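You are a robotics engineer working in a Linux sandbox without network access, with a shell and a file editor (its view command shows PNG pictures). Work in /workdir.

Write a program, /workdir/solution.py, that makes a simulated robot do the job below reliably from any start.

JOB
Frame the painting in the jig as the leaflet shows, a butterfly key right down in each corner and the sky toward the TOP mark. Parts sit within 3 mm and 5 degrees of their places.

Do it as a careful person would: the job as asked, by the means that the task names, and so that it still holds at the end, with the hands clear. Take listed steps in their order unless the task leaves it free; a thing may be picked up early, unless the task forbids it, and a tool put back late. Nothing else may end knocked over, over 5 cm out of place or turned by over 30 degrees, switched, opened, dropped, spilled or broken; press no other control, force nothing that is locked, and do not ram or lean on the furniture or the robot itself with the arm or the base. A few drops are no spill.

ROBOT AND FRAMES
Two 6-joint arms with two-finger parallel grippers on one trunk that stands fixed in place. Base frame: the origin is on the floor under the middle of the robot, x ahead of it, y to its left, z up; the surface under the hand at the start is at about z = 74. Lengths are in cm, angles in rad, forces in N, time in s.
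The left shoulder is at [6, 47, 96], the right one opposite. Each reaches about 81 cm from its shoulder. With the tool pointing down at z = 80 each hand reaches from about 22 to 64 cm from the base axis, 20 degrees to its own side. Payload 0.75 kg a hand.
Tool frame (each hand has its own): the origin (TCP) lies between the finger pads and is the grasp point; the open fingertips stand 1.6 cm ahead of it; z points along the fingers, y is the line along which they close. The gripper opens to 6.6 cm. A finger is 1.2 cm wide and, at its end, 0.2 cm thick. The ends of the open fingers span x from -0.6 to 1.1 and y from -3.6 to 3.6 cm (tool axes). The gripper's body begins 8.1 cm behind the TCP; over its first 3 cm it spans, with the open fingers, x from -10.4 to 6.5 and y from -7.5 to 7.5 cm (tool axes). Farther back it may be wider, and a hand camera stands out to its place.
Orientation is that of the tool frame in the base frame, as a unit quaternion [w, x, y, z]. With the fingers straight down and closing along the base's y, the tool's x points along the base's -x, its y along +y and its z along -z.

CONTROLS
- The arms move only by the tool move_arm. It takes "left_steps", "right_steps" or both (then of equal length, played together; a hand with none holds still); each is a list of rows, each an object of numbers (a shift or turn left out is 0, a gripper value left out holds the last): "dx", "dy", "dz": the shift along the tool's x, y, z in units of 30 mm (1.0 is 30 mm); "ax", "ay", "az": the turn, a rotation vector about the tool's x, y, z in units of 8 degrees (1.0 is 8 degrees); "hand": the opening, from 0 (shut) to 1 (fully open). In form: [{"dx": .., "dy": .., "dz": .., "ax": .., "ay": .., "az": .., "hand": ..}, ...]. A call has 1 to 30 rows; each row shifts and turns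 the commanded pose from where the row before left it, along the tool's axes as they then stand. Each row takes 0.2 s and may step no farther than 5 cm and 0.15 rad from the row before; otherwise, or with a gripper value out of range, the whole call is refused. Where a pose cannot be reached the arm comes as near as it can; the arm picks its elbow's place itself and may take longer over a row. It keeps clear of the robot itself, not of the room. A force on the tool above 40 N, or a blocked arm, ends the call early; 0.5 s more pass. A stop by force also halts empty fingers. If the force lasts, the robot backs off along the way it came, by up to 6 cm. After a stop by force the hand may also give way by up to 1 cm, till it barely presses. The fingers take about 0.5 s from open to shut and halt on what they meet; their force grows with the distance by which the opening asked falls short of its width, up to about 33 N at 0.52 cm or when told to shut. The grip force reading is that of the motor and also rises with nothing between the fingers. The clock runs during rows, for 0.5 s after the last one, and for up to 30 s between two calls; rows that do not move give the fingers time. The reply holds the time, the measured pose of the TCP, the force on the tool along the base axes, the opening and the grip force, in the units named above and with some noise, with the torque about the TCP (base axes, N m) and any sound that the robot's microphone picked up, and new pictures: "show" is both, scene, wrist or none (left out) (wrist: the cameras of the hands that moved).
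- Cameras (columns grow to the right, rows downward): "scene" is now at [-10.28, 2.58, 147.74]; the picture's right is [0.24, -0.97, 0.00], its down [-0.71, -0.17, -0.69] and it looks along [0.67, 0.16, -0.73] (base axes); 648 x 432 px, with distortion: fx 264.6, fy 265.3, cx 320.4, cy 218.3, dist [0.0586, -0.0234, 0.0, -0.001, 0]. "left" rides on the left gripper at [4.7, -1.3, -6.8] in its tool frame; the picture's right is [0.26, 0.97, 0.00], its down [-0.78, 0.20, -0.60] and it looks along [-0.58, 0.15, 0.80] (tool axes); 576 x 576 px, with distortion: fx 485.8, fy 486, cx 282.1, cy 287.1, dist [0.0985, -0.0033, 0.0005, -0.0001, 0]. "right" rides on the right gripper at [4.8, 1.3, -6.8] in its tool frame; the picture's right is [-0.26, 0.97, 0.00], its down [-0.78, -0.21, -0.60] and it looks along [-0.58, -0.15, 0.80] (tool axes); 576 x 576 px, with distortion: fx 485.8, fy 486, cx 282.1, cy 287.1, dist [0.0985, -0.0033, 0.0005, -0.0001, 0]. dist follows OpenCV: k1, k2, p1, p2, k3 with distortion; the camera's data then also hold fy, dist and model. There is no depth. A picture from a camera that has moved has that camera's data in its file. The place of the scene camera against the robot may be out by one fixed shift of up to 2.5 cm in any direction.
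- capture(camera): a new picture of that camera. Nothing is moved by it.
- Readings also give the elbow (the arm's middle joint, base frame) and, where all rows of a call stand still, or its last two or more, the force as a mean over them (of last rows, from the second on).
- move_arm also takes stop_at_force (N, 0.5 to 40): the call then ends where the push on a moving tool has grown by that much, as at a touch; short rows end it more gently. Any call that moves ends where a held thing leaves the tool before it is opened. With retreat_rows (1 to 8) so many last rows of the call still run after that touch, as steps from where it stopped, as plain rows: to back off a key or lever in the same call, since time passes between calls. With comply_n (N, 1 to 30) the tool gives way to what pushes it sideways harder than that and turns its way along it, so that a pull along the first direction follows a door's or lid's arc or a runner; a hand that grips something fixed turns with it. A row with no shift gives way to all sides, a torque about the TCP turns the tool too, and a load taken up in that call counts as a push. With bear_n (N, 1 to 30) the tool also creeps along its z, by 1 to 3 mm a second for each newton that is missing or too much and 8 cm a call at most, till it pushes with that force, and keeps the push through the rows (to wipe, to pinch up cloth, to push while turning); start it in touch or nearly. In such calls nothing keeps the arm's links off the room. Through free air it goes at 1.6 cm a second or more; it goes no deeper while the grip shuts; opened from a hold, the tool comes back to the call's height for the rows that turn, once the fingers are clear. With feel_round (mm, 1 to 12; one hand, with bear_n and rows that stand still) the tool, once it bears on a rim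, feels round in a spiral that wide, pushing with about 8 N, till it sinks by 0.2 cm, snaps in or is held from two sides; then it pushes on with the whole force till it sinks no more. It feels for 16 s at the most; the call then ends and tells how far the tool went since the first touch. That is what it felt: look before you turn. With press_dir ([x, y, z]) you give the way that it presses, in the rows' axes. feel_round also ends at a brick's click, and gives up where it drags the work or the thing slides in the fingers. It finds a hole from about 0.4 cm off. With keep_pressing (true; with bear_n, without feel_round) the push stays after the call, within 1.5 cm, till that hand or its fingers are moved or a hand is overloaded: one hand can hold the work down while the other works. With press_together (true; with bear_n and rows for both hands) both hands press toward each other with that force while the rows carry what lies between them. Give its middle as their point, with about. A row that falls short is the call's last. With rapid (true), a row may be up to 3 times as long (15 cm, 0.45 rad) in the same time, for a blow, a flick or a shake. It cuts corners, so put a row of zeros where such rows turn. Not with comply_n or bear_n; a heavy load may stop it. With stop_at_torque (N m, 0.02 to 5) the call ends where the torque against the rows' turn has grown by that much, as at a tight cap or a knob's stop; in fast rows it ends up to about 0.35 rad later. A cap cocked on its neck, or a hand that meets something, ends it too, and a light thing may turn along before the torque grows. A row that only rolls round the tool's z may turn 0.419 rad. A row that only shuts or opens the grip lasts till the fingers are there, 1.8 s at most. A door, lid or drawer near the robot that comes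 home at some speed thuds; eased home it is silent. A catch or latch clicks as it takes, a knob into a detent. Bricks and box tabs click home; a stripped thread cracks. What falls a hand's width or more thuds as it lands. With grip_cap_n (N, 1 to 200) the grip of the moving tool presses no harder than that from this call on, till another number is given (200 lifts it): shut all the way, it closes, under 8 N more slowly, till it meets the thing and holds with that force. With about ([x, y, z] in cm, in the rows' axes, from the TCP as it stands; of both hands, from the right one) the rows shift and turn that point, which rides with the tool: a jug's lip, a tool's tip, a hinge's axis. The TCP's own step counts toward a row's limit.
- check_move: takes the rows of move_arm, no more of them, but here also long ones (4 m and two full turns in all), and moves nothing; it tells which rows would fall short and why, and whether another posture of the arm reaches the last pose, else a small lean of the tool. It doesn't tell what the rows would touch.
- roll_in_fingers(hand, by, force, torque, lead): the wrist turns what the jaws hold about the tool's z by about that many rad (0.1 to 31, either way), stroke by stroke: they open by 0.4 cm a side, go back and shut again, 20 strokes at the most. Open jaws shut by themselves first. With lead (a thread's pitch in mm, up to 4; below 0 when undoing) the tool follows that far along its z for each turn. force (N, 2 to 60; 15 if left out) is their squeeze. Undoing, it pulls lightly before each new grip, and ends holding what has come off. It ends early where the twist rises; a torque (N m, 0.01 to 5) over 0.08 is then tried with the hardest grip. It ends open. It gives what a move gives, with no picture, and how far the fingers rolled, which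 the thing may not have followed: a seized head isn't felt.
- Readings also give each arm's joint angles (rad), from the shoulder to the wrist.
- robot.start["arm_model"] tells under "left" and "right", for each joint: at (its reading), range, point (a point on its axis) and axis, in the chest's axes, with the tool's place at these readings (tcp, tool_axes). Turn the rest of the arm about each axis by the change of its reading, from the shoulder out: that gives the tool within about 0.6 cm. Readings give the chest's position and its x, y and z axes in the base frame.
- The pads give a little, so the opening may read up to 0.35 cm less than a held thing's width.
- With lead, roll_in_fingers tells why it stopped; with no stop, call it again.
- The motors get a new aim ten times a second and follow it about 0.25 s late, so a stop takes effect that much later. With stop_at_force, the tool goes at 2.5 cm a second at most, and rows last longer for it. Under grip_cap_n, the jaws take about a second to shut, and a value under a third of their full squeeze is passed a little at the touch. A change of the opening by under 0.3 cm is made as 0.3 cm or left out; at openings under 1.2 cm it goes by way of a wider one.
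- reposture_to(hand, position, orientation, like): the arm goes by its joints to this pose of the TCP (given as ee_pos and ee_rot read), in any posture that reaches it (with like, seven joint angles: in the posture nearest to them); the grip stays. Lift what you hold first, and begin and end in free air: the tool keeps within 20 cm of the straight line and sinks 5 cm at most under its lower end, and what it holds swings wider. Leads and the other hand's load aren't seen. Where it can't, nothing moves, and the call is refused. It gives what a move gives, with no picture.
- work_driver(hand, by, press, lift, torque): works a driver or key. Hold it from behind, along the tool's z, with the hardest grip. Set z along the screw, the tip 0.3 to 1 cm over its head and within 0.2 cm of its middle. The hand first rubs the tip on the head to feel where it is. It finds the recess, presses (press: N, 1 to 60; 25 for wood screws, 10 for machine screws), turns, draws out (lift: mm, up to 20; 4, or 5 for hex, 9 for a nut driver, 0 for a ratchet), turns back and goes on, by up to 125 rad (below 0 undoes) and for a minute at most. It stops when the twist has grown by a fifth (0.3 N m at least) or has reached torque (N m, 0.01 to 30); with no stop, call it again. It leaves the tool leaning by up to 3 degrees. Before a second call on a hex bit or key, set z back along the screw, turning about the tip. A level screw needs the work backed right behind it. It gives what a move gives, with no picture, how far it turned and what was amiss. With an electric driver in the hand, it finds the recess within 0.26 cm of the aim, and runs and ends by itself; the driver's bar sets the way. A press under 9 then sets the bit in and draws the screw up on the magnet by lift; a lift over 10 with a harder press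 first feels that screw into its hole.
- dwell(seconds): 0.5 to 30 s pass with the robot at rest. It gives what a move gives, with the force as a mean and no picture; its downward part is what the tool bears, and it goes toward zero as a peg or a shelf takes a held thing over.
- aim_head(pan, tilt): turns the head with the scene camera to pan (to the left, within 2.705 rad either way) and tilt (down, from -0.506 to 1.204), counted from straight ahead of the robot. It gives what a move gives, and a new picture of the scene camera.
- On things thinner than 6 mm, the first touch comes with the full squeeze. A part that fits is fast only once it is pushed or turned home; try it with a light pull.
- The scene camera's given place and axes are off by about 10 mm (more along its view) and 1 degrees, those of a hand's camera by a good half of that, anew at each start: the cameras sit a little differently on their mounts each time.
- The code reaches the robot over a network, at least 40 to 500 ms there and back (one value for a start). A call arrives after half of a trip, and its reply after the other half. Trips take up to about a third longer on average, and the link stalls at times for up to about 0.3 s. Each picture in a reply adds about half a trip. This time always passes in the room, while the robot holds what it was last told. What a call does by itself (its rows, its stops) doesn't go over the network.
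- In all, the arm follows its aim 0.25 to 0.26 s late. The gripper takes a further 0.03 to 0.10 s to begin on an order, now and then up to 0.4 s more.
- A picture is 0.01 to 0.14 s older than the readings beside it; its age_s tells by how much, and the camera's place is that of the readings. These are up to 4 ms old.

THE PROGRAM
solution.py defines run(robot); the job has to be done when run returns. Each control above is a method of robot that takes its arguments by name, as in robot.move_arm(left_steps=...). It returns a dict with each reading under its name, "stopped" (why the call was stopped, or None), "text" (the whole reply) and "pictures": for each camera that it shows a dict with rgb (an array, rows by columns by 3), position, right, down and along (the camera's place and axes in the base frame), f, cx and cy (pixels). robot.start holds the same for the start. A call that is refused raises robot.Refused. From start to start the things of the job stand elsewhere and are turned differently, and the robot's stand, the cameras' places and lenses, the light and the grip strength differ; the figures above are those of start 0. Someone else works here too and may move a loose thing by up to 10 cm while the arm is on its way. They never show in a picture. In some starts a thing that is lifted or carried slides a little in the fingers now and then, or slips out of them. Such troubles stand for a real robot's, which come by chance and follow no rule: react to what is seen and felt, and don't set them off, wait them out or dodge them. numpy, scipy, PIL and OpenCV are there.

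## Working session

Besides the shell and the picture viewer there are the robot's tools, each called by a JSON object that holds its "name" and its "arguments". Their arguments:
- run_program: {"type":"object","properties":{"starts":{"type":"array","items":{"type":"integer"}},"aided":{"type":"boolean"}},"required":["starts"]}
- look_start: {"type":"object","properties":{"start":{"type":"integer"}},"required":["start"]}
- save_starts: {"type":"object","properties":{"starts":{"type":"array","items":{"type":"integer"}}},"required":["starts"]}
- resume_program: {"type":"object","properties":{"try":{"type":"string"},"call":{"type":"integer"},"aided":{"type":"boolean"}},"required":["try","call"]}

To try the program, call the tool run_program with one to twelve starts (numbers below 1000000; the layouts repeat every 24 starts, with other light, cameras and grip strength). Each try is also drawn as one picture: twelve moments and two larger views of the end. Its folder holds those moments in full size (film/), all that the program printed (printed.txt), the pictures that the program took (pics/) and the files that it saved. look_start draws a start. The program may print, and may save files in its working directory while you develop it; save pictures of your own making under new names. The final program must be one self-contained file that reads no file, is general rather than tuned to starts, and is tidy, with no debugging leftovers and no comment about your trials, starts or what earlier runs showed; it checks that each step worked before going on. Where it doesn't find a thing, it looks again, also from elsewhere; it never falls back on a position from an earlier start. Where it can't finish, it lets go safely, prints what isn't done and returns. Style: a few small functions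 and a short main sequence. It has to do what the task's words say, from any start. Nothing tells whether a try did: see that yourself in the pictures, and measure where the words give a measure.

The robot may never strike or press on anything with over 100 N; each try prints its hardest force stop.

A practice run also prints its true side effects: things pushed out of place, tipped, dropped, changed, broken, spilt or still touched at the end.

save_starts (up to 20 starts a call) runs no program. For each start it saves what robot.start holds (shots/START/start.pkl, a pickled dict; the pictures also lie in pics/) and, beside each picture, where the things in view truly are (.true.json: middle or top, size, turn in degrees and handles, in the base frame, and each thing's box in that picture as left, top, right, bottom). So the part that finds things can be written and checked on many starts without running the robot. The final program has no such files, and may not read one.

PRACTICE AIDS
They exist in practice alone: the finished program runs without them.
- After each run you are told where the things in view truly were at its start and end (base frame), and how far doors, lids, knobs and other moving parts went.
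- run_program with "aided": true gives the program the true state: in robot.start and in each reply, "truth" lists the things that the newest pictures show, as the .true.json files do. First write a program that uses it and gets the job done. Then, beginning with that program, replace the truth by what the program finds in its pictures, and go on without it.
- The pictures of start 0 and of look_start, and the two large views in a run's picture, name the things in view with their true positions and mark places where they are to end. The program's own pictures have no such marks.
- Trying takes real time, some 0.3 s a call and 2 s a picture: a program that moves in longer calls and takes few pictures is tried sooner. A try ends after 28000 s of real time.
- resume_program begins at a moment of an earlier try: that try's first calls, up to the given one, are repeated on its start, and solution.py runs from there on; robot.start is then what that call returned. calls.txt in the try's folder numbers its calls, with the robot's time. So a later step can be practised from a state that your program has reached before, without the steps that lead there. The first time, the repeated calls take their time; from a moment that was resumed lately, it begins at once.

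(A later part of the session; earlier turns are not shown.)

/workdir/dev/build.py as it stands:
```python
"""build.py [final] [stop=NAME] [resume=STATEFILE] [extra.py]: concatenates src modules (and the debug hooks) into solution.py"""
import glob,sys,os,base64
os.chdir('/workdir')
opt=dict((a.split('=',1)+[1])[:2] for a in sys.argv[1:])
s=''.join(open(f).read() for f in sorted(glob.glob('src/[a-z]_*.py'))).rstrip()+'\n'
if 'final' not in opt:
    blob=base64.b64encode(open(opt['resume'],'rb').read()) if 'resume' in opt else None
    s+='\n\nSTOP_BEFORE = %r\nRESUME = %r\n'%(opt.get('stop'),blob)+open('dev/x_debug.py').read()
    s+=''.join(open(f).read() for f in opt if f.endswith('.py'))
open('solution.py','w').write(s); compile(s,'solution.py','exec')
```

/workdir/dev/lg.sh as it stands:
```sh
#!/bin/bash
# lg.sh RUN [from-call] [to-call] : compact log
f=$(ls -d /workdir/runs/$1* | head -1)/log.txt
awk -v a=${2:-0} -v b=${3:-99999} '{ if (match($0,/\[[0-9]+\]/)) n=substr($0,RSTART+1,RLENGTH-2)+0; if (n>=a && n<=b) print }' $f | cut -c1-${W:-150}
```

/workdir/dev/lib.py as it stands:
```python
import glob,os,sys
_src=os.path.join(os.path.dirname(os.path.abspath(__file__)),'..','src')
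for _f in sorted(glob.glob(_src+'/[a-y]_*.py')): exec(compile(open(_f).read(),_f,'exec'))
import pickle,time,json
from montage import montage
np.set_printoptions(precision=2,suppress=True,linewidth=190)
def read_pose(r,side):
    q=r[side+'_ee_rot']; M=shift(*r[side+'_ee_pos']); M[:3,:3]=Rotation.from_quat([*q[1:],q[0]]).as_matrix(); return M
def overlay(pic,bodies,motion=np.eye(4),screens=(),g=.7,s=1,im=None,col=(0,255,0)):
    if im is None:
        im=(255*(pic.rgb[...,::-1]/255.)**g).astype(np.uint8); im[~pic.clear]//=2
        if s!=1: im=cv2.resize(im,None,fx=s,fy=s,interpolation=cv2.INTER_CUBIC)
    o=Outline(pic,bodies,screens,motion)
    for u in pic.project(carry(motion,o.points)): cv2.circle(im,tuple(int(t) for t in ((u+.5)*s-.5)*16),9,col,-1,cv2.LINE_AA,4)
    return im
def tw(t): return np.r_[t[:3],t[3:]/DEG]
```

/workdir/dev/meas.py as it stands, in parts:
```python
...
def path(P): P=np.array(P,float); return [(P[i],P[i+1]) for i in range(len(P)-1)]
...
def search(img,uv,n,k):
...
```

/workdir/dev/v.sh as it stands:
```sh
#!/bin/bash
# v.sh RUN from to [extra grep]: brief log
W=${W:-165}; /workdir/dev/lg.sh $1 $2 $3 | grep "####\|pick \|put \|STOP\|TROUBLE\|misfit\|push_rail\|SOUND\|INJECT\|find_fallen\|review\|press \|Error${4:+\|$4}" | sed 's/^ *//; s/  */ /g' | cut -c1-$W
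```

{"name": "resume_program", "arguments": {"try": "036_start143", "call": 390}}

```text
start 143: the program ran to its end; ended at 1476 s after 283 calls; force stops 0; side effects: none; picture: runs/038_start143/film.png
truly, at the start (base frame, cm): walnut rail middle [43.1, 14.4, 74.9], turned 172.0 degrees; butterfly key middle [65.1, -19.2, 74.8], turned -92.0 degrees; walnut rail middle [49.7, 22.5, 74.9], turned -5.0 degrees; butterfly key middle [69.2, -24.4, 74.8], turned 152.0 degrees; walnut rail middle [46.0, 30.6, 74.9], turned 1.0 degrees; butterfly key middle [63.9, -34.6, 74.8], turned -36.0 degrees; walnut rail middle [66.9, 25.1, 74.9], turned -91.0 degrees; butterfly key middle [57.4, -30.8, 74.8], turned 87.0 degrees; barn panel middle [39.6, -29.5, 75.0], turned -27.0 degrees; spruce panel middle [37.7, -5.9, 75.0], turned 171.0 degrees; floor slat middle [45.7, 44.3, 74.7], turned -1.0 degrees; floor slat middle [45.7, 50.9, 74.7], turned 1.0 degrees
truly, at the end (base frame, cm): walnut rail middle [62.2, -1.9, 76.1], turned 90.0 degrees; butterfly key middle [47.6, -9.5, 76.6], turned -46.0 degrees; walnut rail middle [48.3, -1.9, 76.1], turned -90.0 degrees; butterfly key middle [47.7, 5.7, 76.6], turned -135.0 degrees; walnut rail middle [55.3, 5.0, 76.1], turned 180.0 degrees; butterfly key middle [62.9, 5.6, 76.6], turned 134.0 degrees; walnut rail middle [55.2, -8.9, 76.1], turned -1.0 degrees; butterfly key middle [62.8, -9.6, 76.6], turned 45.0 degrees; barn panel middle [55.3, 1.2, 77.0], turned -90.0 degrees; spruce panel middle [55.2, -4.9, 77.0], turned -90.0 degrees; floor slat middle [45.7, 50.9, 74.7], turned 1.0 degrees; floor slat middle [45.7, 44.3, 74.7], turned -1.0 degrees; floor slat middle [45.7, 57.5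, 74.7], turned 0.0 degrees; bit holder middle [41.7, 65.5, 74.8], turned 0.0 degrees; handle key middle [43.1, 74.2, 77.3], turned 0.0 degrees; carrier end middle [61.0, 50.5, 81.5], turned -180.0 degrees
```

```bash
cd /workdir; cat runs/03[2356]_*/printed.txt | grep "^At the\|may not\|Not done\|On with" | sed 's/^At the [a-z]* \(left \|right \)\?//; s/: stopped in.*//' | sort | uniq -c | sort -rn | head -40; python3 dev/build.py
```

```text
     18 key: no key is to be had
     17 key: the key is not where it was
     16 rail: the rail slipped out
     16 key: the key slipped out
     11 rail: the rail is not where it was
     10 rail: the rail does not go in
      9 key: the key cannot be handed on
      6 rail: the left hand cannot reach there
      6 panel: the spruce panel does not sit right
      6 key: the right hand cannot reach there
      5 rail: the top rail does not sit right
      5 rail: the left arm was stopped
      5 key: the grip on the key failed
      5 Not done: bottom left key, barn panel, spruce panel
      4 rail: the rail cannot be lined up
      4 rail: the grip on the rail failed
      4 key: the key is not where it was put
      3 panel: the spruce panel slipped out
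      3 panel: the barn panel slipped out
      3 key: the left hand cannot reach there
      2 rail: the right hand cannot reach there
      2 rail: the left rail does not sit right
      2 rail: the bottom rail does not sit right
      2 rail: no rail is to be had
      2 rail: a rail in the jig has been shifted
      2 Not done: bottom rail, left rail, right rail, top right key, top left key, bottom right key, bottom left key, barn panel, spruce panel
      1 panel: the spruce panel cannot be lined up
      1 panel: the barn panel is not where it was
      1 key: the key does not go in
      1 The top rail may not sit quite right.
      1 Not done: bottom right key, bottom left key, barn panel, spruce panel
```

{"name": "run_program", "arguments": {"starts": [147,148,149,150,151,152,153,154,162,167]}}

```text
start 147: the program ran to its end; ended at 1161 s after 574 calls; force stops 0; side effects: none; picture: runs/039_start147/film.png
truly, at the start (base frame, cm): walnut rail middle [32.5, -1.5, 74.9], turned 92.0 degrees; butterfly key middle [62.1, -20.8, 74.8], turned -73.0 degrees; walnut rail middle [44.6, 17.7, 74.9], turned -129.0 degrees; butterfly key middle [59.0, -17.1, 74.8], turned 163.0 degrees; walnut rail middle [41.3, 34.3, 74.9], turned 19.0 degrees; butterfly key middle [50.5, -18.5, 74.8], turned 89.0 degrees; walnut rail middle [61.5, 21.4, 74.9], turned -94.0 degrees; butterfly key middle [58.3, -34.3, 74.8], turned -46.0 degrees; barn panel middle [51.9, -30.3, 75.0], turned -4.0 degrees; spruce panel middle [36.0, -25.7, 75.0], turned 168.0 degrees; floor slat middle [40.7, 44.3, 74.7], turned -1.0 degrees; floor slat middle [40.7, 50.9, 74.7], turned 1.0 degrees; carrier end middle [56.0, 50.5, 81.5], turned -180.0 degrees
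truly, at the end (base frame, cm): walnut rail middle [43.3, -2.1, 76.1], turned -90.0 degrees; butterfly key middle [42.6, 5.6, 76.6], turned 46.0 degrees; walnut rail middle [57.2, -1.9, 76.1], turned 90.0 degrees; butterfly key middle [42.6, -9.6, 76.6], turned -44.0 degrees; walnut rail middle [50.2, 5.0, 76.1], turned -180.0 degrees; walnut rail middle [50.2, -9.0, 76.1], turned 0.0 degrees; barn panel middle [50.2, 1.1, 77.0], turned -90.0 degrees; spruce panel middle [50.2, -5.0, 77.0], turned -90.0 degrees; floor slat middle [40.7, 50.9, 74.7], turned 1.0 degrees; floor slat middle [40.7, 44.3, 74.7], turned -1.0 degrees; floor slat middle [40.7, 57.5, 74.7], turned 0.0 degrees; bit holder middle [36.7, 65.5, 74.8], turned 0.0 degrees; handle key middle [38.1, 74.2, 77.3], turned 0.0 degrees; carrier end middle [56.0, 50.5, 81.5], turned -180.0 degrees; slotted stand middle [35.7, 80.6, 74.9], turned -90.0 degrees; carrier divider middle [33.3, 83.0, 76.4], turned 0.0 degrees
At the right rail: the rail slipped out
At the right rail: the rail slipped out
At the bottom left key: the key slipped out

start 148: the program ran to its end; ended at 1045 s after 501 calls; force stops 0; side effects: none; picture: runs/039_start148/film.png
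truly, at the start (base frame, cm): walnut rail middle [42.2, 14.1, 74.9], turned 5.0 degrees; butterfly key middle [53.2, -23.1, 74.8], turned -153.0 degrees; walnut rail middle [38.2, 26.0, 74.9], turned 34.0 degrees; butterfly key middle [57.0, -19.0, 74.8], turned 30.0 degrees; walnut rail middle [38.7, 37.5, 74.9], turned 177.0 degrees; butterfly key middle [56.3, -33.2, 74.8], turned 140.0 degrees; walnut rail middle [58.7, 21.4, 74.9], turned 95.0 degrees; butterfly key middle [61.2, -19.6, 74.8], turned 128.0 degrees; barn panel middle [40.7, -33.7, 75.0], turned -101.0 degrees; spruce panel middle [32.9, -3.3, 75.0], turned -175.0 degrees; floor slat middle [40.7, 44.3, 74.7], turned -1.0 degrees; carrier end middle [56.0, 50.5, 81.5], turned -180.0 degrees; floor slat middle [40.7, 50.9, 74.7], turned 1.0 degrees; floor slat middle [40.7, 57.5, 74.7], turned 0.0 degrees; soccer ball middle [74.5, 40.7, 84.2], turned -112.0 degrees; bit holder middle [36.7, 65.5, 74.8], turned 0.0 degrees
truly, at the end (base frame, cm): walnut rail middle [43.2, -1.9, 76.1], turned -90.0 degrees; butterfly key middle [57.7, 5.6, 76.6], turned 133.0 degrees; walnut rail middle [57.0, -2.0, 76.1], turned 90.0 degrees; butterfly key middle [42.5, -9.5, 76.6], turned -47.0 degrees; walnut rail middle [50.1, -8.9, 76.1], turned 0.0 degrees; butterfly key middle [57.7, -9.6, 76.6], turned -135.0 degrees; walnut rail middle [50.1, 5.0, 76.1], turned 180.0 degrees; butterfly key middle [42.5, 5.7, 76.6], turned -135.0 degrees; barn panel middle [50.2, 1.0, 77.0], turned -90.0 degrees; spruce panel middle [50.2, -4.9, 77.0], turned -91.0 degrees; floor slat middle [40.7, 50.9, 74.7], turned 1.0 degrees; floor slat middle [40.7, 44.3, 74.7], turned -1.0 degrees; floor slat middle [40.7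, 57.5, 74.7], turned 0.0 degrees; bit holder middle [36.7, 65.5, 74.8], turned 0.0 degrees; handle key middle [38.1, 74.2, 77.3], turned 0.0 degrees; carrier end middle [56.0, 50.5, 81.5], turned -180.0 degrees

start 149: the program ran to its end; ended at 1664 s after 799 calls; force stops 0; side effects: none; picture: runs/039_start149/film.png
truly, at the start (base frame, cm): walnut rail middle [35.1, 14.7, 74.9], turned -5.0 degrees; butterfly key middle [50.4, -19.1, 74.8], turned 33.0 degrees; walnut rail middle [39.3, 22.0, 74.9], turned -179.0 degrees; butterfly key middle [53.4, -27.8, 74.8], turned -8.0 degrees; walnut rail middle [39.2, 34.7, 74.9], turned 154.0 degrees; butterfly key middle [52.9, -38.0, 74.8], turned 24.0 degrees; walnut rail middle [55.9, 23.6, 74.9], turned 98.0 degrees; butterfly key middle [57.6, -41.0, 74.8], turned -20.0 degrees; barn panel middle [41.9, -33.7, 75.0], turned 177.0 degrees; spruce panel middle [37.4, -19.7, 75.0], turned 103.0 degrees; floor slat middle [35.7, 44.3, 74.7], turned -1.0 degrees; floor slat middle [35.7, 50.9, 74.7], turned 1.0 degrees; carrier end middle [51.0, 50.5, 81.5], turned -180.0 degrees
truly, at the end (base frame, cm): walnut rail middle [52.1, -2.1, 76.1], turned 90.0 degrees; butterfly key middle [52.8, -9.6, 76.6], turned -134.0 degrees; walnut rail middle [38.2, -2.0, 76.1], turned -90.0 degrees; butterfly key middle [37.6, 5.6, 76.6], turned 46.0 degrees; walnut rail middle [45.2, -9.0, 76.1], turned 0.0 degrees; butterfly key middle [52.7, 5.5, 76.6], turned -45.0 degrees; walnut rail middle [45.2, 4.9, 76.1], turned 180.0 degrees; butterfly key middle [37.6, -9.6, 76.6], turned -46.0 degrees; barn panel middle [45.1, 1.0, 77.0], turned -90.0 degrees; spruce panel middle [45.2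, -5.0, 77.0], turned -90.0 degrees; floor slat middle [35.7, 50.9, 74.7], turned 1.0 degrees; floor slat middle [35.7, 44.3, 74.7], turned -1.0 degrees; floor slat middle [35.7, 57.5, 74.7], turned 0.0 degrees; bit holder middle [31.7, 65.5, 74.8], turned 0.0 degrees; carrier end middle [51.0, 50.5, 81.5], turned -180.0 degrees; handle key middle [33.1, 74.2, 77.3], turned 0.0 degrees
truly, parts that move: third grey pliers jaw turns from 0 (shut) to 28 (open) degrees: 27.3 at the start, 27.3 to 27.3 on the way, 27.3 at the end
At the top right key: the key sits so that the hand has no room to put it down
At the top right key: the right hand cannot reach there
At the bottom right key: the key does not go in
At the bottom right key: the key sits so that the hand has no room to put it down
At the bottom right key: the key slipped out

start 150: the program ran to its end; ended at 871 s after 440 calls; force stops 0; side effects: none; picture: runs/039_start150/film.png
truly, at the start (base frame, cm): walnut rail middle [38.5, 13.8, 74.9], turned 1.0 degrees; butterfly key middle [51.9, -21.2, 74.8], turned -25.0 degrees; walnut rail middle [41.9, 22.4, 74.9], turned 1.0 degrees; butterfly key middle [56.9, -19.2, 74.8], turned 19.0 degrees; walnut rail middle [40.7, 32.2, 74.9], turned -174.0 degrees; butterfly key middle [65.0, -16.0, 74.8], turned 27.0 degrees; walnut rail middle [56.4, 25.7, 74.9], turned 88.0 degrees; butterfly key middle [47.9, -36.2, 74.8], turned -20.0 degrees; barn panel middle [41.1, -21.9, 75.0], turned 70.0 degrees; spruce panel middle [32.1, -8.4, 75.0], turned -174.0 degrees; floor slat middle [40.7, 44.3, 74.7], turned -1.0 degrees; floor slat middle [40.7, 50.9, 74.7], turned 1.0 degrees; carrier end middle [56.0, 50.5, 81.5],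 turned -180.0 degrees
truly, at the end (base frame, cm): walnut rail middle [50.2, 5.0, 76.1], turned 180.0 degrees; butterfly key middle [57.7, -9.6, 76.6], turned 44.0 degrees; walnut rail middle [57.1, -2.0, 76.1], turned 90.0 degrees; butterfly key middle [57.8, 5.6, 76.6], turned -44.0 degrees; walnut rail middle [43.2, -2.0, 76.1], turned -90.0 degrees; butterfly key middle [42.6, 5.6, 76.6], turned 45.0 degrees; walnut rail middle [50.1, -9.0, 76.1], turned 0.0 degrees; butterfly key middle [42.5, -9.6, 76.6], turned -46.0 degrees; barn panel middle [50.1, 1.1, 77.0], turned -90.0 degrees; spruce panel middle [50.2, -5.1, 77.0], turned -90.0 degrees; floor slat middle [40.7, 50.9, 74.7], turned 1.0 degrees; floor slat middle [40.7, 44.3, 74.7], turned -1.0 degrees; floor slat middle [40.7, 57.5, 74.7], turned 0.0 degrees; bit holder middle [36.7, 65.5, 74.8], turned 0.0 degrees; handle key middle [38.1, 74.2, 77.3], turned 0.0 degrees; carrier end middle [56.0, 50.5, 81.5], turned -180.0 degrees

start 151: the program ran to its end; ended at 915 s after 447 calls; force stops 0; side effects: none; picture: runs/039_start151/film.png
truly, at the start (base frame, cm): walnut rail middle [32.7, 9.9, 74.9], turned -5.0 degrees; butterfly key middle [52.1, -21.3, 74.8], turned -116.0 degrees; walnut rail middle [34.2, 18.1, 74.9], turned -4.0 degrees; butterfly key middle [46.9, -34.8, 74.8], turned -160.0 degrees; walnut rail middle [37.5, 30.1, 74.9], turned -3.0 degrees; butterfly key middle [51.6, -37.6, 74.8], turned -91.0 degrees; walnut rail middle [51.4, 20.6, 74.9], turned 89.0 degrees; butterfly key middle [45.7, -40.5, 74.8], turned -23.0 degrees; barn panel middle [28.9, -30.4, 75.0], turned 7.0 degrees; spruce panel middle [42.2, -26.6, 75.0], turned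 104.0 degrees; carrier end middle [51.0, 45.5, 81.5], turned -180.0 degrees; soccer ball middle [65.1, 40.4, 84.2], turned -107.0 degrees; floor slat middle [35.7, 39.3, 74.7], turned -1.0 degrees; floor slat middle [35.7, 45.9, 74.7], turned 1.0 degrees; floor slat middle [35.7, 52.5, 74.7], turned 0.0 degrees; blue bench tray middle [66.6, 37.4, 75.1], turned -96.0 degrees
truly, at the end (base frame, cm): walnut rail middle [45.2, 0.0, 76.1], turned 180.0 degrees; butterfly key middle [37.5, -14.5, 76.6], turned 132.0 degrees; walnut rail middle [52.2, -7.0, 76.1], turned 90.0 degrees; butterfly key middle [52.8, -14.6, 76.6], turned -136.0 degrees; walnut rail middle [45.1, -14.0, 76.1], turned 0.0 degrees; butterfly key middle [37.6, 0.7, 76.6], turned 44.0 degrees; walnut rail middle [38.2, -6.9, 76.1], turned -90.0 degrees; butterfly key middle [52.8, 0.6, 76.6], turned 137.0 degrees; barn panel middle [45.2, -4.0, 77.0], turned -90.0 degrees; spruce panel middle [45.2, -10.0, 77.0], turned -90.0 degrees; floor slat middle [35.7, 52.5, 74.7], turned 0.0 degrees; floor slat middle [35.7, 45.9, 74.7], turned 1.0 degrees; bit holder middle [31.7, 60.5, 74.8], turned 0.0 degrees; floor slat middle [35.7, 39.3, 74.7], turned -1.0 degrees; handle key middle [33.1, 69.2, 77.3], turned 0.0 degrees; carrier end middle [51.0, 45.5, 81.5], turned -180.0 degrees

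start 152: the program ran to its end; ended at 1288 s after 652 calls; force stops 1, the hardest at 40 N; side effects: none; picture: runs/039_start152/film.png
truly, at the start (base frame, cm): walnut rail middle [42.7, 14.6, 74.9], turned -7.0 degrees; butterfly key middle [67.0, -18.6, 74.8], turned 119.0 degrees; walnut rail middle [42.6, 22.4, 74.9], turned -4.0 degrees; butterfly key middle [68.7, -26.8, 74.8], turned -145.0 degrees; walnut rail middle [40.1, 34.2, 74.9], turned 145.0 degrees; butterfly key middle [62.4, -22.7, 74.8], turned 81.0 degrees; walnut rail middle [57.4, 23.7, 74.9], turned -87.0 degrees; butterfly key middle [54.7, -35.0, 74.8], turned 144.0 degrees; barn panel middle [37.7, -22.5, 75.0], turned -75.0 degrees; spruce panel middle [52.7, -25.1, 75.0], turned -58.0 degrees; floor slat middle [40.7, 44.3, 74.7], turned -1.0 degrees; floor slat middle [40.7, 50.9, 74.7], turned 1.0 degrees; carrier end middle [56.0, 50.5, 81.5], turned -180.0 degrees; floor slat middle [40.7, 57.5, 74.7], turned 0.0 degrees; soccer ball middle [74.2, 39.4, 84.2], turned -93.0 degrees; bit holder middle [36.7, 65.5, 74.8], turned 0.0 degrees
truly, at the end (base frame, cm): walnut rail middle [50.2, 4.9, 76.1], turned 180.0 degrees; butterfly key middle [42.6, -9.6, 76.6], turned -45.0 degrees; walnut rail middle [57.2, -2.0, 76.1], turned 90.0 degrees; butterfly key middle [57.8, 5.5, 76.6], turned 135.0 degrees; walnut rail middle [43.3, -2.0, 76.1], turned -90.0 degrees; butterfly key middle [42.6, 5.6, 76.6], turned 45.0 degrees; walnut rail middle [50.2, -8.9, 76.1], turned 0.0 degrees; butterfly key middle [57.8, -9.6, 76.6], turned -137.0 degrees; barn panel middle [50.3, 1.0, 77.0], turned -90.0 degrees; spruce panel middle [50.2, -5.1, 77.0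], turned -90.0 degrees; floor slat middle [40.7, 50.9, 74.7], turned 1.0 degrees; floor slat middle [40.7, 44.3, 74.7], turned -1.0 degrees; floor slat middle [40.7, 57.5, 74.7], turned 0.0 degrees; bit holder middle [36.7, 65.5, 74.8], turned 0.0 degrees; handle key middle [38.1, 74.2, 77.3], turned 0.0 degrees; carrier end middle [56.0, 50.5, 81.5], turned -180.0 degrees
At the bottom rail: the rail slipped out
At the top left key: the left arm was stopped: stopped in row 1 (left hand): the force on the tool passed its limit at 40 N (the readings are from after the stop); the commanded pose is now the measured one
At the top left key: the key is not where it was
At the spruce panel: something is in the way of the spruce panel

start 153: the program ran to its end; ended at 1272 s after 546 calls; force stops 0; side effects: none; picture: runs/039_start153/film.png
truly, at the start (base frame, cm): walnut rail middle [41.7, 14.5, 74.9], turned 0.0 degrees; butterfly key middle [59.6, -18.5, 74.8], turned 25.0 degrees; walnut rail middle [39.4, 20.6, 74.9], turned 179.0 degrees; butterfly key middle [49.6, -25.9, 74.8], turned -174.0 degrees; walnut rail middle [38.4, 33.4, 74.9], turned 8.0 degrees; butterfly key middle [57.6, -33.4, 74.8], turned -32.0 degrees; walnut rail middle [58.1, 21.5, 74.9], turned -97.0 degrees; butterfly key middle [47.5, -36.6, 74.8], turned 128.0 degrees; barn panel middle [35.8, -33.9, 75.0], turned -58.0 degrees; spruce panel middle [33.1, 4.2, 75.0], turned 34.0 degrees; floor slat middle [40.7, 44.3, 74.7], turned -1.0 degrees; floor slat middle [40.7, 50.9, 74.7], turned 1.0 degrees
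truly, at the end (base frame, cm): walnut rail middle [50.3, 5.0, 76.1], turned -180.0 degrees; butterfly key middle [42.7, 5.7, 76.6], turned 43.0 degrees; walnut rail middle [43.2, -1.9, 76.1], turned -90.0 degrees; butterfly key middle [57.8, 5.7, 76.6], turned -46.0 degrees; walnut rail middle [57.2, -1.9, 76.1], turned 90.0 degrees; butterfly key middle [42.6, -9.5, 76.6], turned 135.0 degrees; walnut rail middle [50.2, -8.9, 76.1], turned 0.0 degrees; butterfly key middle [57.8, -9.5, 76.6], turned 46.0 degrees; barn panel middle [50.2, 1.1, 77.0], turned -90.0 degrees; spruce panel middle [50.2, -4.9, 77.0], turned -90.0 degrees; floor slat middle [40.7, 50.9, 74.7], turned 1.0 degrees; floor slat middle [40.7, 44.3, 74.7], turned -1.0 degrees; floor slat middle [40.7, 57.5, 74.7], turned 0.0 degrees; bit holder middle [36.7, 65.5, 74.8], turned 0.0 degrees; handle key middle [38.1, 74.2, 77.3], turned 0.0 degrees; carrier end middle [56.0, 50.5, 81.5], turned -180.0 degrees
At the top rail: the rail is not where it was

start 154: the program ran to its end; ended at 1263 s after 569 calls; force stops 0; side effects: none; picture: runs/039_start154/film.png
truly, at the start (base frame, cm): walnut rail middle [35.3, 3.6, 74.9], turned -3.0 degrees; butterfly key middle [63.1, -24.1, 74.8], turned -150.0 degrees; walnut rail middle [37.3, 14.1, 74.9], turned 0.0 degrees; butterfly key middle [45.0, -31.9, 74.8], turned 163.0 degrees; walnut rail middle [35.3, 24.6, 74.9], turned -18.0 degrees; butterfly key middle [51.8, -44.0, 74.8], turned -112.0 degrees; walnut rail middle [55.3, 20.0, 74.9], turned -80.0 degrees; butterfly key middle [59.5, -45.7, 74.8], turned -119.0 degrees; barn panel middle [36.8, -43.6, 75.0], turned -173.0 degrees; spruce panel middle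 [32.9, -30.4, 75.0], turned -115.0 degrees; floor slat middle [35.7, 34.3, 74.7], turned -1.0 degrees; floor slat middle [35.7, 40.9, 74.7], turned 1.0 degrees; carrier end middle [51.0, 40.5, 81.5], turned -180.0 degrees; floor slat middle [35.7, 47.5, 74.7], turned 0.0 degrees
truly, at the end (base frame, cm): walnut rail middle [52.2, -11.9, 76.1], turned 90.0 degrees; butterfly key middle [37.6, -4.4, 76.6], turned 44.0 degrees; walnut rail middle [38.2, -12.0, 76.1], turned -90.0 degrees; walnut rail middle [45.1, -19.0, 76.1], turned 0.0 degrees; walnut rail middle [45.2, -5.0, 76.1], turned -180.0 degrees; butterfly key middle [37.5, -19.6, 76.6], turned 133.0 degrees; barn panel middle [45.1, -9.0, 77.0], turned -90.0 degrees; spruce panel middle [45.2, -14.9, 77.0], turned -90.0 degrees; bit holder middle [31.7, 55.5, 74.8], turned 0.0 degrees; handle key middle [33.1, 64.2, 77.3], turned 0.0 degrees; floor slat middle [35.7, 47.5, 74.7], turned 0.0 degrees; floor slat middle [35.7, 40.9, 74.7], turned 1.0 degrees; floor slat middle [35.7, 34.3, 74.7], turned -1.0 degrees; slotted stand middle [30.7, 70.6, 74.9], turned -90.0 degrees; carrier divider middle [28.3, 73.0, 76.4], turned 0.0 degrees; carrier divider middle [33.1, 73.0, 76.4], turned 0.0 degrees
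truly, parts that move: third grey pliers jaw turns from 0 (shut) to 28 (open) degrees: 13.1 at the start, 13.1 to 13.1 on the way, 13.1 at the end
At the left rail: the left hand cannot reach there

start 162: the program ran to its end; ended at 1194 s after 576 calls; force stops 0; side effects: none; picture: runs/039_start162/film.png
truly, at the start (base frame, cm): walnut rail middle [33.3, -2.8, 74.9], turned -90.0 degrees; butterfly key middle [67.5, -11.0, 74.8], turned 88.0 degrees; walnut rail middle [50.6, 25.1, 74.9], turned -151.0 degrees; butterfly key middle [47.2, -19.1, 74.8], turned 78.0 degrees; walnut rail middle [43.5, 38.3, 74.9], turned 0.0 degrees; butterfly key middle [41.2, -38.4, 74.8], turned -139.0 degrees; walnut rail middle [58.0, 13.7, 74.9], turned 173.0 degrees; butterfly key middle [59.5, -38.7, 74.8], turned -27.0 degrees; barn panel middle [52.3, -28.2, 75.0], turned 90.0 degrees; spruce panel middle [35.0, -18.4, 75.0], turned 92.0 degrees; floor slat middle [40.7, 44.3, 74.7], turned -1.0 degrees; floor slat middle [40.7, 50.9, 74.7], turned 1.0 degrees; carrier end middle [56.0, 50.5, 81.5], turned -180.0 degrees; floor slat middle [40.7, 57.5, 74.7], turned 0.0 degrees
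truly, at the end (base frame, cm): walnut rail middle [43.2, -2.0, 76.1], turned -90.0 degrees; butterfly key middle [42.6, 5.5, 76.6], turned -135.0 degrees; walnut rail middle [57.1, -1.9, 76.1], turned 90.0 degrees; walnut rail middle [50.1, -9.0, 76.1], turned 0.0 degrees; butterfly key middle [42.6, -9.6, 76.6], turned -46.0 degrees; walnut rail middle [50.1, 4.9, 76.1], turned -180.0 degrees; barn panel middle [50.2, 1.1, 77.0], turned -89.0 degrees; spruce panel middle [50.2, -5.0, 77.0], turned -90.0 degrees; floor slat middle [40.7, 50.9, 74.7], turned 1.0 degrees; floor slat middle [40.7, 44.3, 74.7], turned -1.0 degrees; floor slat middle [40.7, 57.5, 74.7], turned 0.0 degrees; bit holder middle [36.7, 65.5, 74.8], turned 0.0 degrees; handle key middle [38.1, 74.2, 77.3], turned 0.0 degrees; carrier end middle [56.0, 50.5, 81.5], turned -180.0 degrees; slotted stand middle [35.7, 80.6, 74.9], turned -90.0 degrees; carrier divider middle [33.3, 83.0, 76.4], turned 0.0 degrees

start 167: the program ran to its end; ended at 1213 s after 571 calls; force stops 0; side effects: none; picture: runs/039_start167/film.png
truly, at the start (base frame, cm): walnut rail middle [43.1, 14.4, 74.9], turned 172.0 degrees; butterfly key middle [65.1, -19.2, 74.8], turned -92.0 degrees; walnut rail middle [49.7, 22.5, 74.9], turned -5.0 degrees; butterfly key middle [69.2, -24.4, 74.8], turned 152.0 degrees; walnut rail middle [46.0, 30.6, 74.9], turned 1.0 degrees; butterfly key middle [63.9, -34.6, 74.8], turned -36.0 degrees; walnut rail middle [66.9, 25.1, 74.9], turned -91.0 degrees; butterfly key middle [57.4, -30.8, 74.8], turned 87.0 degrees; barn panel middle [39.6, -29.5, 75.0], turned -27.0 degrees; spruce panel middle [37.7, -5.9, 75.0], turned 171.0 degrees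; floor slat middle [45.7, 44.3, 74.7], turned -1.0 degrees; floor slat middle [45.7, 50.9, 74.7], turned 1.0 degrees
truly, at the end (base frame, cm): walnut rail middle [48.2, -2.0, 76.1], turned -90.0 degrees; butterfly key middle [47.5, -9.6, 76.6], turned -45.0 degrees; walnut rail middle [62.1, -2.1, 76.1], turned 90.0 degrees; butterfly key middle [47.6, 5.6, 76.6], turned 45.0 degrees; walnut rail middle [55.2, 5.0, 76.1], turned 180.0 degrees; walnut rail middle [55.1, -9.0, 76.1], turned 0.0 degrees; barn panel middle [55.3, 1.0, 77.0], turned -90.0 degrees; spruce panel middle [55.1, -5.0, 77.0], turned -91.0 degrees; floor slat middle [45.7, 50.9, 74.7], turned 1.0 degrees; floor slat middle [45.7, 44.3, 74.7], turned -1.0 degrees; floor slat middle [45.7, 57.5, 74.7], turned 0.0 degrees; bit holder middle [41.7, 65.5, 74.8], turned 0.0 degrees; handle key middle [43.1, 74.2, 77.3], turned 0.0 degrees; carrier end middle [61.0, 50.5, 81.5], turned -180.0 degrees; slotted stand middle [40.7, 80.6, 74.9], turned -90.0 degrees; carrier divider middle [38.3, 83.0, 76.4], turned 0.0 degrees
```

```bash
cd /workdir; cat > dev/ends.py <<'E'
import sys,glob,cv2,numpy as np,os
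sys.path.insert(0,'/workdir/dev')
ims=[]
for r in sys.argv[1:]:
    for run in sorted(glob.glob('/workdir/runs/'+r)):
        p=[f for f in sorted(glob.glob(run+'/pics/*.png'),key=lambda f:int(os.path.basename(f).split('_')[0])) if 'scene' not in f][-1]
        im=cv2.resize(cv2.imread(p),(330,330),interpolation=cv2.INTER_AREA); cv2.putText(im,run.split('start')[1],(4,20),0,.7,(0,255,255),2); ims.append(im)
while len(ims)%min(len(ims),4): ims.append(ims[0]*0)
n=min(len(ims),4); cv2.imwrite('/workdir/dev/m.png',np.vstack([np.hstack(ims[i:i+n]) for i in range(0,len(ims),n)]))
E
python3 dev/ends.py 039_start147 039_start154 039_start162 039_start167; ls runs/039_start147/film | tail -4; dev/v.sh 039_start152 250 420 | head -30
```

```text
08_689s.png
09_852s.png
10_1001s.png
11_1161s.png
[257] pick left key (34.94 -3.97 74.00 y-0.1 t0.0) tilt 28 x 0.3 w 1.1 h 1.0
[272] STOP stopped in row 1 (left hand): the force on the tool passed its limit at 40 N (the readings are from after the stop); the commanded pose
[273] TROUBLE the left arm was stopped: stopped in row 1 (left hand): the force on the tool passed its limit at 40 N (the readings are from after 
[273] #### fill top left key t=547 real=645
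[274] pick left key (34.89 -4.02 74.00 y-0.3 t0.0) tilt 28 x 0.3 w 1.1 h 1.0
[276] TROUBLE the key is not where it was
[276] #### fill top left key t=551 real=655
[283] pick right key (67.79 -24.67 74.00 y36.5 t0.0) tilt -24 x 0.4 w 1.1 h 0.7
[298] put table (31.00 -4.00 74.00 y-120.0 t0.0)
[311] pick left key (30.96 -4.02 74.00 y-120.2 t0.0) tilt 28 x 0.3 w 1.1 h 1.0
[330] put top left key (56.35 7.60 75.80 y-44.5 t0.0)
[346] press 18 [56.42 7.55 77.6 ]
[356] =misfit [0.19 0.14] off (0.08 0.16 0.05 y0.2 t5.0) []
[356] #### fill bottom right key t=730 real=846
[356] pick right key (65.83 -16.47 74.00 y119.4 t0.0) tilt 28 x -0.0 w 2.2 h 0.7
[375] put table (59.00 -26.00 74.00 y-165.0 t0.0)
[386] pick right key (59.01 -25.91 74.00 y-165.1 t0.0) tilt -10 x -0.0 w 2.2 h 0.8
[401] put bottom right key (41.53 -7.79 75.80 y-44.2 t0.0)
[415] press 18 [41.47 -7.81 77.6 ]
```

View /workdir/dev/m.png

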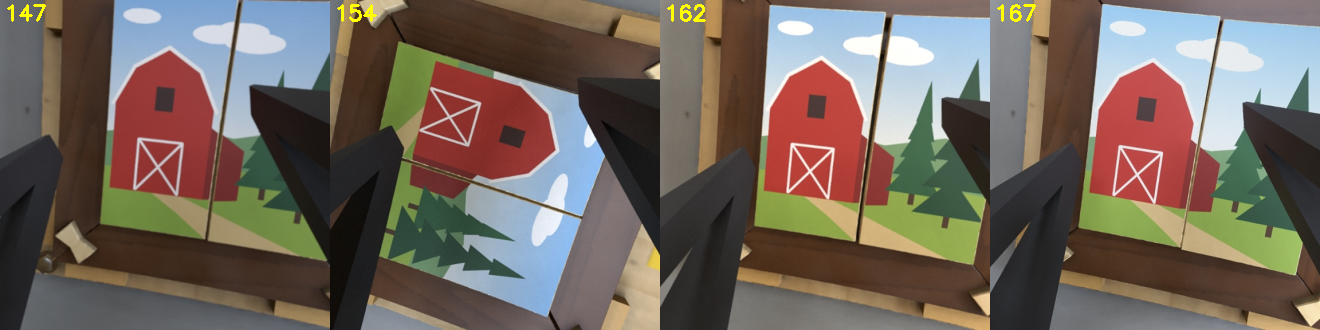

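```bash
cd /workdir; cat > dev/keysum.py <<'E'
import re,glob,sys,os
for run in sorted(sum((glob.glob('/workdir/runs/%s*'%a) for a in sys.argv[1:]),[])):
    cur=None; D={}
    for l in open(run+'/log.txt'):
        m=re.search(r'#### fill (\w)\w* (\w)\w* key',l)
        if '####' in l: cur=m and m[1]+m[2]
        if cur:
            b=re.search(r'=bear (\S+)',l); f=re.search(r'=misfit \[\s*(\S+)\s+(\S+?)\s*\]',l)
            if b: D.setdefault(cur,['',''])[0]=b[1]
            if f: D.setdefault(cur,['',''])[1]='%s/%s'%(f[1],f[2])
    print(os.path.basename(run),*('%s %s %s |'%(k,*v) for k,v in D.items()))
E
python3 dev/keysum.py 039; dev/lg.sh 039_start152 257 277 | grep -v "align [JR]" | sed 's/^ *//; s/  */ /g' | cut -c1-150; grep -n "" runs/039_start152/calls.txt | sed -n '270,274p' | cut -c1-300
```

```text
039_start147 tr 77.45 0.08/0.15 | tl 77.35 0.04/0. | br 77.29 0.03/0. | bl 77.38 0.04/0. |
039_start148 tr 77.20 0.05/0. | tl 77.32 0.03/0. | br 77.25 0.02/0. | bl 77.30 0.04/0. |
039_start149 tr 77.24 0.04/0. | tl 77.36 0.08/0. | br 77.18 0.06/0. | bl 77.31 0.04/0. |
039_start150 tr 77.21 0.11/0.11 | tl 77.25 0.02/0. | br 77.21 0.1/0. | bl 77.34 0.05/0. |
039_start151 tr 77.30 0.04/0. | tl 77.30 0.19/0.14 | br 77.28 0.08/0. | bl 77.35 0.07/0. |
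039_start152 tr 77.29 0.1/0.12 | tl 77.32 0.19/0.14 | br 77.27 0.08/0. | bl 77.37 0.09/0. |
039_start153 tr 77.29 0.05/0. | tl 77.34 0.02/0. | br 77.34 0.05/0. | bl 77.36 0.09/0. |
039_start154 tr 77.37 0.04/0. | tl 77.36 0.04/0. | br 77.27 0.06/0. | bl 77.33 0.05/0. |
039_start162 tr 77.34 0.06/0. | tl 77.29 0.09/0.11 | br 77.25 0.07/0. | bl 77.34 0.06/0. |
039_start167 tr 77.23 0.06/0. | tl 77.42 0.01/0. | br 77.22 0.08/0. | bl 77.41 0.04/0. |
[257] pick left key (34.94 -3.97 74.00 y-0.1 t0.0) tilt 28 x 0.3 w 1.1 h 1.0
[258] =route r q[-0.15 -0.52 2.19 0. 1.47 -0.15] miss [-1. 8. -1. -3. 3. -2.]
[259] =route l q[ 1.33 0.86 1.07 -0.58 1.13 1.49] miss [-5. 7. -3. -1. -2. 3.]
[260] =align K pic260 s0.64 n121 d[-0.14 -0.02 0.04] r[-0. -0. -0.5]
[260] =check_part True (34.81 -3.99 74.00 y-0.7 t0.0)
[261] =to l 4.5 off [-0.09 -0.16 0.35] [-0. -0.4 -0.7] F[-2. 7. 2.]
[262] =align K pic262 s0.70 n160 d[-0.06 -0.01 0.06] r[-0. 0.1 0.2]
[262] =check_part True (34.76 -3.99 74.00 y-0.5 t0.0)
[263] =to l 1.8 off [ 0.1 -0.01 0.02] [-0.2 0. 0. ] F[-3. 8. 1.]
[264] learn_height 0.10
[264] =learn_height 0.02 F[-5.4, 9.4, 8.6]
[267] =to l 1.8 off [-0. 0.12 -0.06] [0.1 0. 0. ] F[-3. 6. 1.]
[268] =align K pic268 s0.67 n182 d[ 0.11 -0.03 0.06] r[-0. 0.1 0.2]
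[268] =check_part True (34.89 -4.02 74.00 y-0.3 t0.0)
[270] =to l 1.8 off [-0.15 -0.04 0.05] [ 0. 0.1 -0.1] F[-3. 8. 2.]
[270] on l 1.8 off [-0.15 -0.04 0.05] [ 0. 0.1 -0.1] F[-3. 8. 2.]
[271] =on l 0.0 off [-0.12 -0.03 -0.06] [ 0.1 0. -0. ] F[-4. 7. 1.]
[272] STOP stopped in row 1 (left hand): the force on the tool passed its limit at 40 N (the readings are from after the stop); the commanded pose
[273] TROUBLE the left arm was stopped: stopped in row 1 (left hand): the force on the tool passed its limit at 40 N (the readings are from after 
[273] #### fill top left key t=547 real=645
[274] pick left key (34.89 -4.02 74.00 y-0.3 t0.0) tilt 28 x 0.3 w 1.1 h 1.0
[275] =route l q[ 1.35 0.86 1.07 -0.62 1.13 1.52] miss [-4. -4. 4. -4. -3. 5.]
[276] =align K pic276 s0.23 n113 d[ 1. -0.33 0.05] r[-0. -0.1 -0.5]
[276] =check_part False (34.89 -4.02 74.00 y-0.3 t0.0)
[276] TROUBLE the key is not where it was
[276] #### fill top left key t=551 real=655
[276] inspect [53.6 45. 74.8]
[277] =route l q[ 0.46 0.72 1.19 -0.42 1.33 1.92] miss [ 3. -2. -5. 1. 3. -1.]
270:270 542.4 s move_arm
271:271 545.0 s move_arm
272:272 545.9 s move_arm
273:273 546.7 s reposture_to
274:274 548.6 s move_arm
```

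```bash
cd /workdir; grep "^ *\[272\]" runs/039_start152/log.txt | cut -c1-400; python3 dev/show.py 039_start152 268 276 s=0.7 o=0; dev/lg.sh 039_start152 276 283 | grep -v "align\|spot\|route" | sed 's/^ *//; s/  */ /g' | cut -c1-190 | tail; dev/v.sh 039_start152 330 356 "=on\|let_go\|=bear\|line_up" | tail -8; dev/v.sh 039_start152 520 660 "=on\|let_go\|=bear\|line_up" | tail -28
```

```text
    [272] STOP stopped in row 1 (left hand): the force on the tool passed its limit at 40 N (the readings are from after the stop); the commanded pose is now the measured one ['stops so far: 1, the hardest at 40 N'] 0.96 3.18
[281] =inspect b?[ 36.8 -20.8] k[ 65.8 -16.5] s[ 51.9 -22.9] k[ 67.8 -24.7] k?[34.9 -4. ]
[281] inspect [34.89 -4.02 74.8 ]
[283] =stands_out True in 1.00 (0.41) out 0.19
[283] =is_new_part True s0.59 n109 clear 0.05
[283] =check_part True (35.15 -5.66 74.65 y51.4 t90.0) mid [35.78 -6.16 74.65] []
[283] =check_part False (25.69 -6.42 74.00 y0.0 t0.0)
[283] =check_part False (25.69 -9.02 74.00 y0.0 t0.0)
[283] =check_part False (40.09 -16.42 74.00 y0.0 t0.0)
[283] =inspect b?[ 36.8 -20.8] k[ 65.8 -16.5] s[ 51.9 -22.9] k[ 67.8 -24.7] k[35.2 -5.7]
[283] pick right key (67.79 -24.67 74.00 y36.5 t0.0) tilt -24 x 0.4 w 1.1 h 0.7
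[343] =on l 0.0 off [-0.02 -0.09 -0.03] [0.2 0.2 0.1] F[ 2. -0. 6.]
[344] let_go (56.41 7.50 76.31 y-44.2 t0.1)
[346] press 18 [56.42 7.55 77.6 ]
[351] =on l 0.0 off [-0.03 0.05 -0.21] [ 0.1 -0. -0.1] F[0. 0. 4.]
[353] =bear 77.32 [56.47 7.5 77.37]
[356] =misfit [0.19 0.14] off (0.08 0.16 0.05 y0.2 t5.0) []
[356] #### fill bottom right key t=730 real=846
[356] pick right key (65.83 -16.47 74.00 y119.4 t0.0) tilt 28 x -0.0 w 2.2 h 0.7
[569] =line_up (48.87 2.94 77.32 y0.9 t0.5) truth []
[570] =on r 0.0 off [ 0.06 -0.08 -0.05] [ 0. -0.1 0.2] F[-3. -4. 1.]
[570] let_go (48.98 2.83 76.04 y0.7 t0.2)
[573] =misfit [0.14 0. ] off (0.04 -0.13 0.00 y-0.1 t0.0) []
[573] #### fill spruce panel t=1145 real=1213
[573] pick right spruce panel (51.85 -22.92 74.00 y32.4 t0.0) tilt 10 x -1.4 w 5.8 h 1.6
[582] =on r 0.0 off [-0.05 -0.06 0.05] [-0.1 0.1 -0.2] F[-2. -1. 2.]
[584] put spruce panel (48.96 -3.14 76.00 y0.6 t0.0)
[594] TROUBLE something is in the way of the spruce panel
[594] #### fill spruce panel t=1182 real=1242
[594] put table (47.00 -18.00 74.00 y165.0 t0.0)
[602] =line_up (46.91 -18.08 75.02 y165.2 t0.8) truth []
[603] =on r 0.0 off [-0.02 -0.01 -0.1 ] [-0.1 -0.1 -0.1] F[-2. -0. 6.]
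[603] let_go (46.99 -18.01 73.90 y164.9 t0.1)
[605] review []
[605] pick right spruce panel (46.98 -18.01 74.00 y164.9 t0.0) tilt -18 x 0.3 w 5.8 h 1.6
[613] =on r 0.0 off [0.1 0.16 0.02] [ 0.3 -0.3 0.2] F[1. 0. 1.]
[615] put spruce panel (48.94 -3.13 76.00 y0.5 t0.0)
[631] =line_up (48.96 -3.04 77.21 y0.8 t0.2) truth []
[632] =on r 0.0 off [0.03 0.19 0.23] [ 0.4 -0.2 0.3] F[-1. -2. 2.]
[632] let_go (49.01 -2.90 76.88 y0.8 t0.4)
[635] =misfit [0.4 0.72] off (0.37 0.10 0.56 y0.2 t1.4) []
[635] press 14 [49.28 -3.03 78.56]
[644] =on r 0.0 off [-0.06 -0.05 -0.17] [ 0. -0.1 0.1] F[ 0. -0. 1.]
[646] =bear 78.03 [49.23 -3.13 78.06]
[647] review ['barn panel']
[650] =misfit [0.16 0. ] off (0.11 0.04 0.00 y0.4 t0.0) []
[652] #### end t=1288 real=1331
```

View /workdir/dev/m.png

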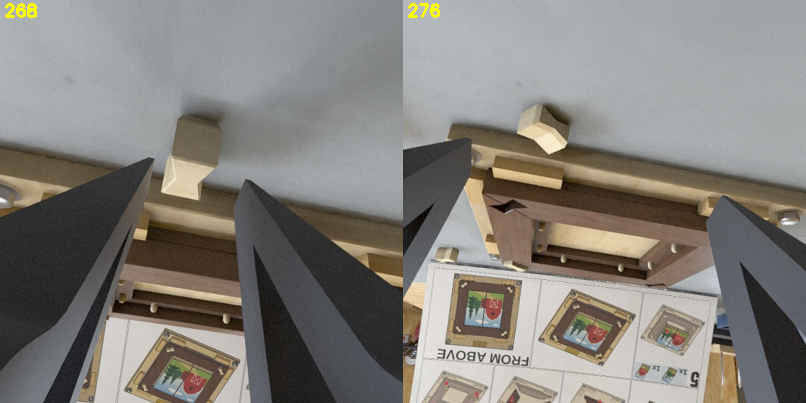

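```bash
cd /workdir; dev/lg.sh 039_start152 584 594 | grep -v "align [JR]" | sed 's/^ *//; s/  */ /g' | cut -c1-120; W=130 dev/v.sh 039_start149 150 720 "=on\|let_go\|=bear" | grep -v "=on . 0.0 off.*xx" | awk '/pick /{p=1} /put /{p=0} !(p&&/=on/)' | grep -v "misfit\|review" | head -60
```

```text
[584] put spruce panel (48.96 -3.14 76.00 y0.6 t0.0)
[585] =align P pic585 s0.76 n212 d[ 0.19 0.07 -0.1 ] r[ 0.4 -0.7 0. ]
[586] =route r q[ 0.8 0.97 0.73 -0.08 1.34 0.88] miss [ -8. 13. -33. -1. 19. -5.]
[587] =align P pic587 s0.77 n205 d[ 0.12 -0.01 -0.06] r[-0.1 -0.6 -0. ]
[589] =to r 1.8 off [-0.38 0.06 -0.26] [-0.3 0.2 -0.1] F[ 1. -0. 1.]
[590] =align P pic590 s0.74 n207 d[ 0.13 -0.02 -0.04] r[-0.1 -0.3 0. ]
[592] =to r 0.6 off [0.05 0.23 0.47] [ 0.4 -0.3 -0. ] F[0. 0. 9.]
[594] =to r 0.6 off [-0.03 0.25 0.46] [ 0.5 -0.1 0.2] F[ 0. 2. 10.]
[594] TROUBLE something is in the way of the spruce panel
[594] #### fill spruce panel t=1182 real=1242
[594] put table (47.00 -18.00 74.00 y165.0 t0.0)
[155] #### fill right rail t=309 real=360
[155] pick left rail (41.14 34.17 74.00 y153.1 t0.0) tilt -10 x 0.2 w 3.0 h 1.1
[170] put table (31.00 2.00 74.00 y90.0 t0.0)
[179] =on l 0.0 off [0.02 0.02 0.01] [ 0. -0.3 0.2] F[-0. 3. 8.]
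[179] let_go (31.02 2.02 74.01 y90.2 t0.3)
[181] pick right rail (31.02 2.02 74.00 y90.2 t0.0) tilt -10 x 0.2 w 3.0 h 1.1
[190] put right rail (45.15 -13.45 75.20 y-1.3 t0.0)
[205] =on r 0.0 off [-0.02 0.03 -0.02] [-0.1 0. 0.1] F[-5. -6. 4.]
[205] let_go (45.13 -13.40 75.18 y-1.2 t0.2)
[209] #### fill top right key t=431 real=463
[213] pick right key (50.21 -21.61 74.00 y31.1 t0.0) tilt -10 x -0.0 w 2.2 h 0.8
[230] put top right key (52.76 -12.24 75.80 y43.4 t0.0)
[242] =on r 0.0 off [-0.01 0.05 0.36] [-0. 0. -0.1] F[-6. -7. 5.]
[264] TROUBLE the key sits so that the hand has no room to put it down
[264] #### fill top right key t=548 real=614
[265] put table (51.00 -20.00 74.13 y-120.0 t15.0)
[274] =on r 0.0 off [ 0.01 -0.02 -0.09] [-0.2 -0.3 -0. ] F[-5. -5. 3.]
[274] let_go (51.02 -20.02 74.04 y-120.0 t14.6)
[281] press 14 [53. -4.72 77.06]
[287] =on r 0.0 off [ 0.11 -0.03 -0.17] [0.4 0.1 0.2] F[1. 2. 5.]
[289] =bear 76.83 [53.14 -4.74 76.86]
[301] pick right key (52.34 -40.40 74.00 y23.0 t0.0) tilt -10 x -0.0 w 2.2 h 0.8
[316] put top right key (52.71 -12.17 75.80 y43.5 t0.0)
[317] TROUBLE the right hand cannot reach there
[317] #### fill top right key t=656 real=722
[318] put table (47.00 -30.00 74.00 y-90.0 t0.0)
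[327] =on r 0.0 off [ 0.19 0.04 -0.14] [-0.3 0.4 -0. ] F[-4. -2. 3.]
[327] let_go (47.18 -29.97 73.86 y-90.0 t0.5)
[332] press 14 [53. -4.69 77.07]
[339] =on r 0.0 off [ 0.19 0.03 -0.23] [-0.2 -0.4 0. ] F[2. 3. 6.]
[341] =bear 76.80 [53.18 -4.65 76.84]
[353] pick right key (51.19 -20.12 74.00 y-120.0 t0.0) tilt -18 x 0.0 w 2.2 h 0.9
[373] put top right key (52.66 -12.17 75.80 y-136.5 t0.0)
[400] =on r 0.0 off [-0.44 0.1 -0.4 ] [-0.6 0.5 0.3] F[-0. 2. 1.]
[401] let_go (52.46 -12.04 75.92 y-136.5 t3.3)
[403] press 18 [ 52.49 -12.29 77.6 ]
[408] =on r 0.0 off [ 0.09 -0.07 -0.21] [-0.1 -0.2 -0.2] F[1. 1. 1.]
[410] =bear 77.24 [ 52.6 -12.38 77.3 ]
[413] #### fill top left key t=844 real=903
[413] pick right key (47.19 -29.96 74.00 y-90.0 t0.0) tilt 0 x -0.0 w 2.2 h 0.5
[428] put table (31.00 -14.00 74.00 y-60.0 t0.0)
[436] =on r 0.0 off [ 0.1 0.1 -0.11] [-0.2 0.1 -0.1] F[-1. -2. 12.]
[436] let_go (31.10 -13.90 73.89 y-60.1 t0.2)
[438] pick left key (31.10 -13.90 74.00 y-60.1 t0.0) tilt 20 x 0.2 w 1.1 h 0.9
[454] put top left key (52.99 3.00 75.80 y-46.6 t0.0)
[486] =on l 0.0 off [ 0.01 -0.02 -0.04] [0.2 0.1 0.3] F[0. 0. 4.]
[487] let_go (53.15 2.96 76.27 y-46.6 t2.0)
[489] press 18 [53.03 2.97 77.6 ]
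[495] =on l 0.0 off [ 0.02 -0.13 -0.09] [ 0.1 -0.1 -0.2] F[ 1. -1. 1.]
[497] =bear 77.36 [53.02 2.9 77.41]
[502] #### fill bottom right key t=1050 real=1094
[502] pick right key (56.94 -43.49 74.00 y-20.5 t0.0) tilt -10 x 0.0 w 2.2 h 0.8
[518] put bottom right key (37.48 -11.86 75.80 y133.9 t0.0)
[540] =on r 0.0 off [-0.05 0.09 0.44] [0.6 0.1 0.4] F[ 2. 2. 11.]
[558] =on r 0.0 off [-0.01 0.1 0.26] [0.2 0.1 0.3] F[-1. -2. 8.]
[580] =on r 0.0 off [-0.06 -0.02 0.29] [-0.1 0.1 0.3] F[-2. -0. 9.]
[590] TROUBLE the key does not go in
[590] #### fill bottom right key t=1231 real=1260
[591] put table (47.00 -20.00 74.00 y30.0 t0.0)
[599] TROUBLE the key sits so that the hand has no room to put it down
```

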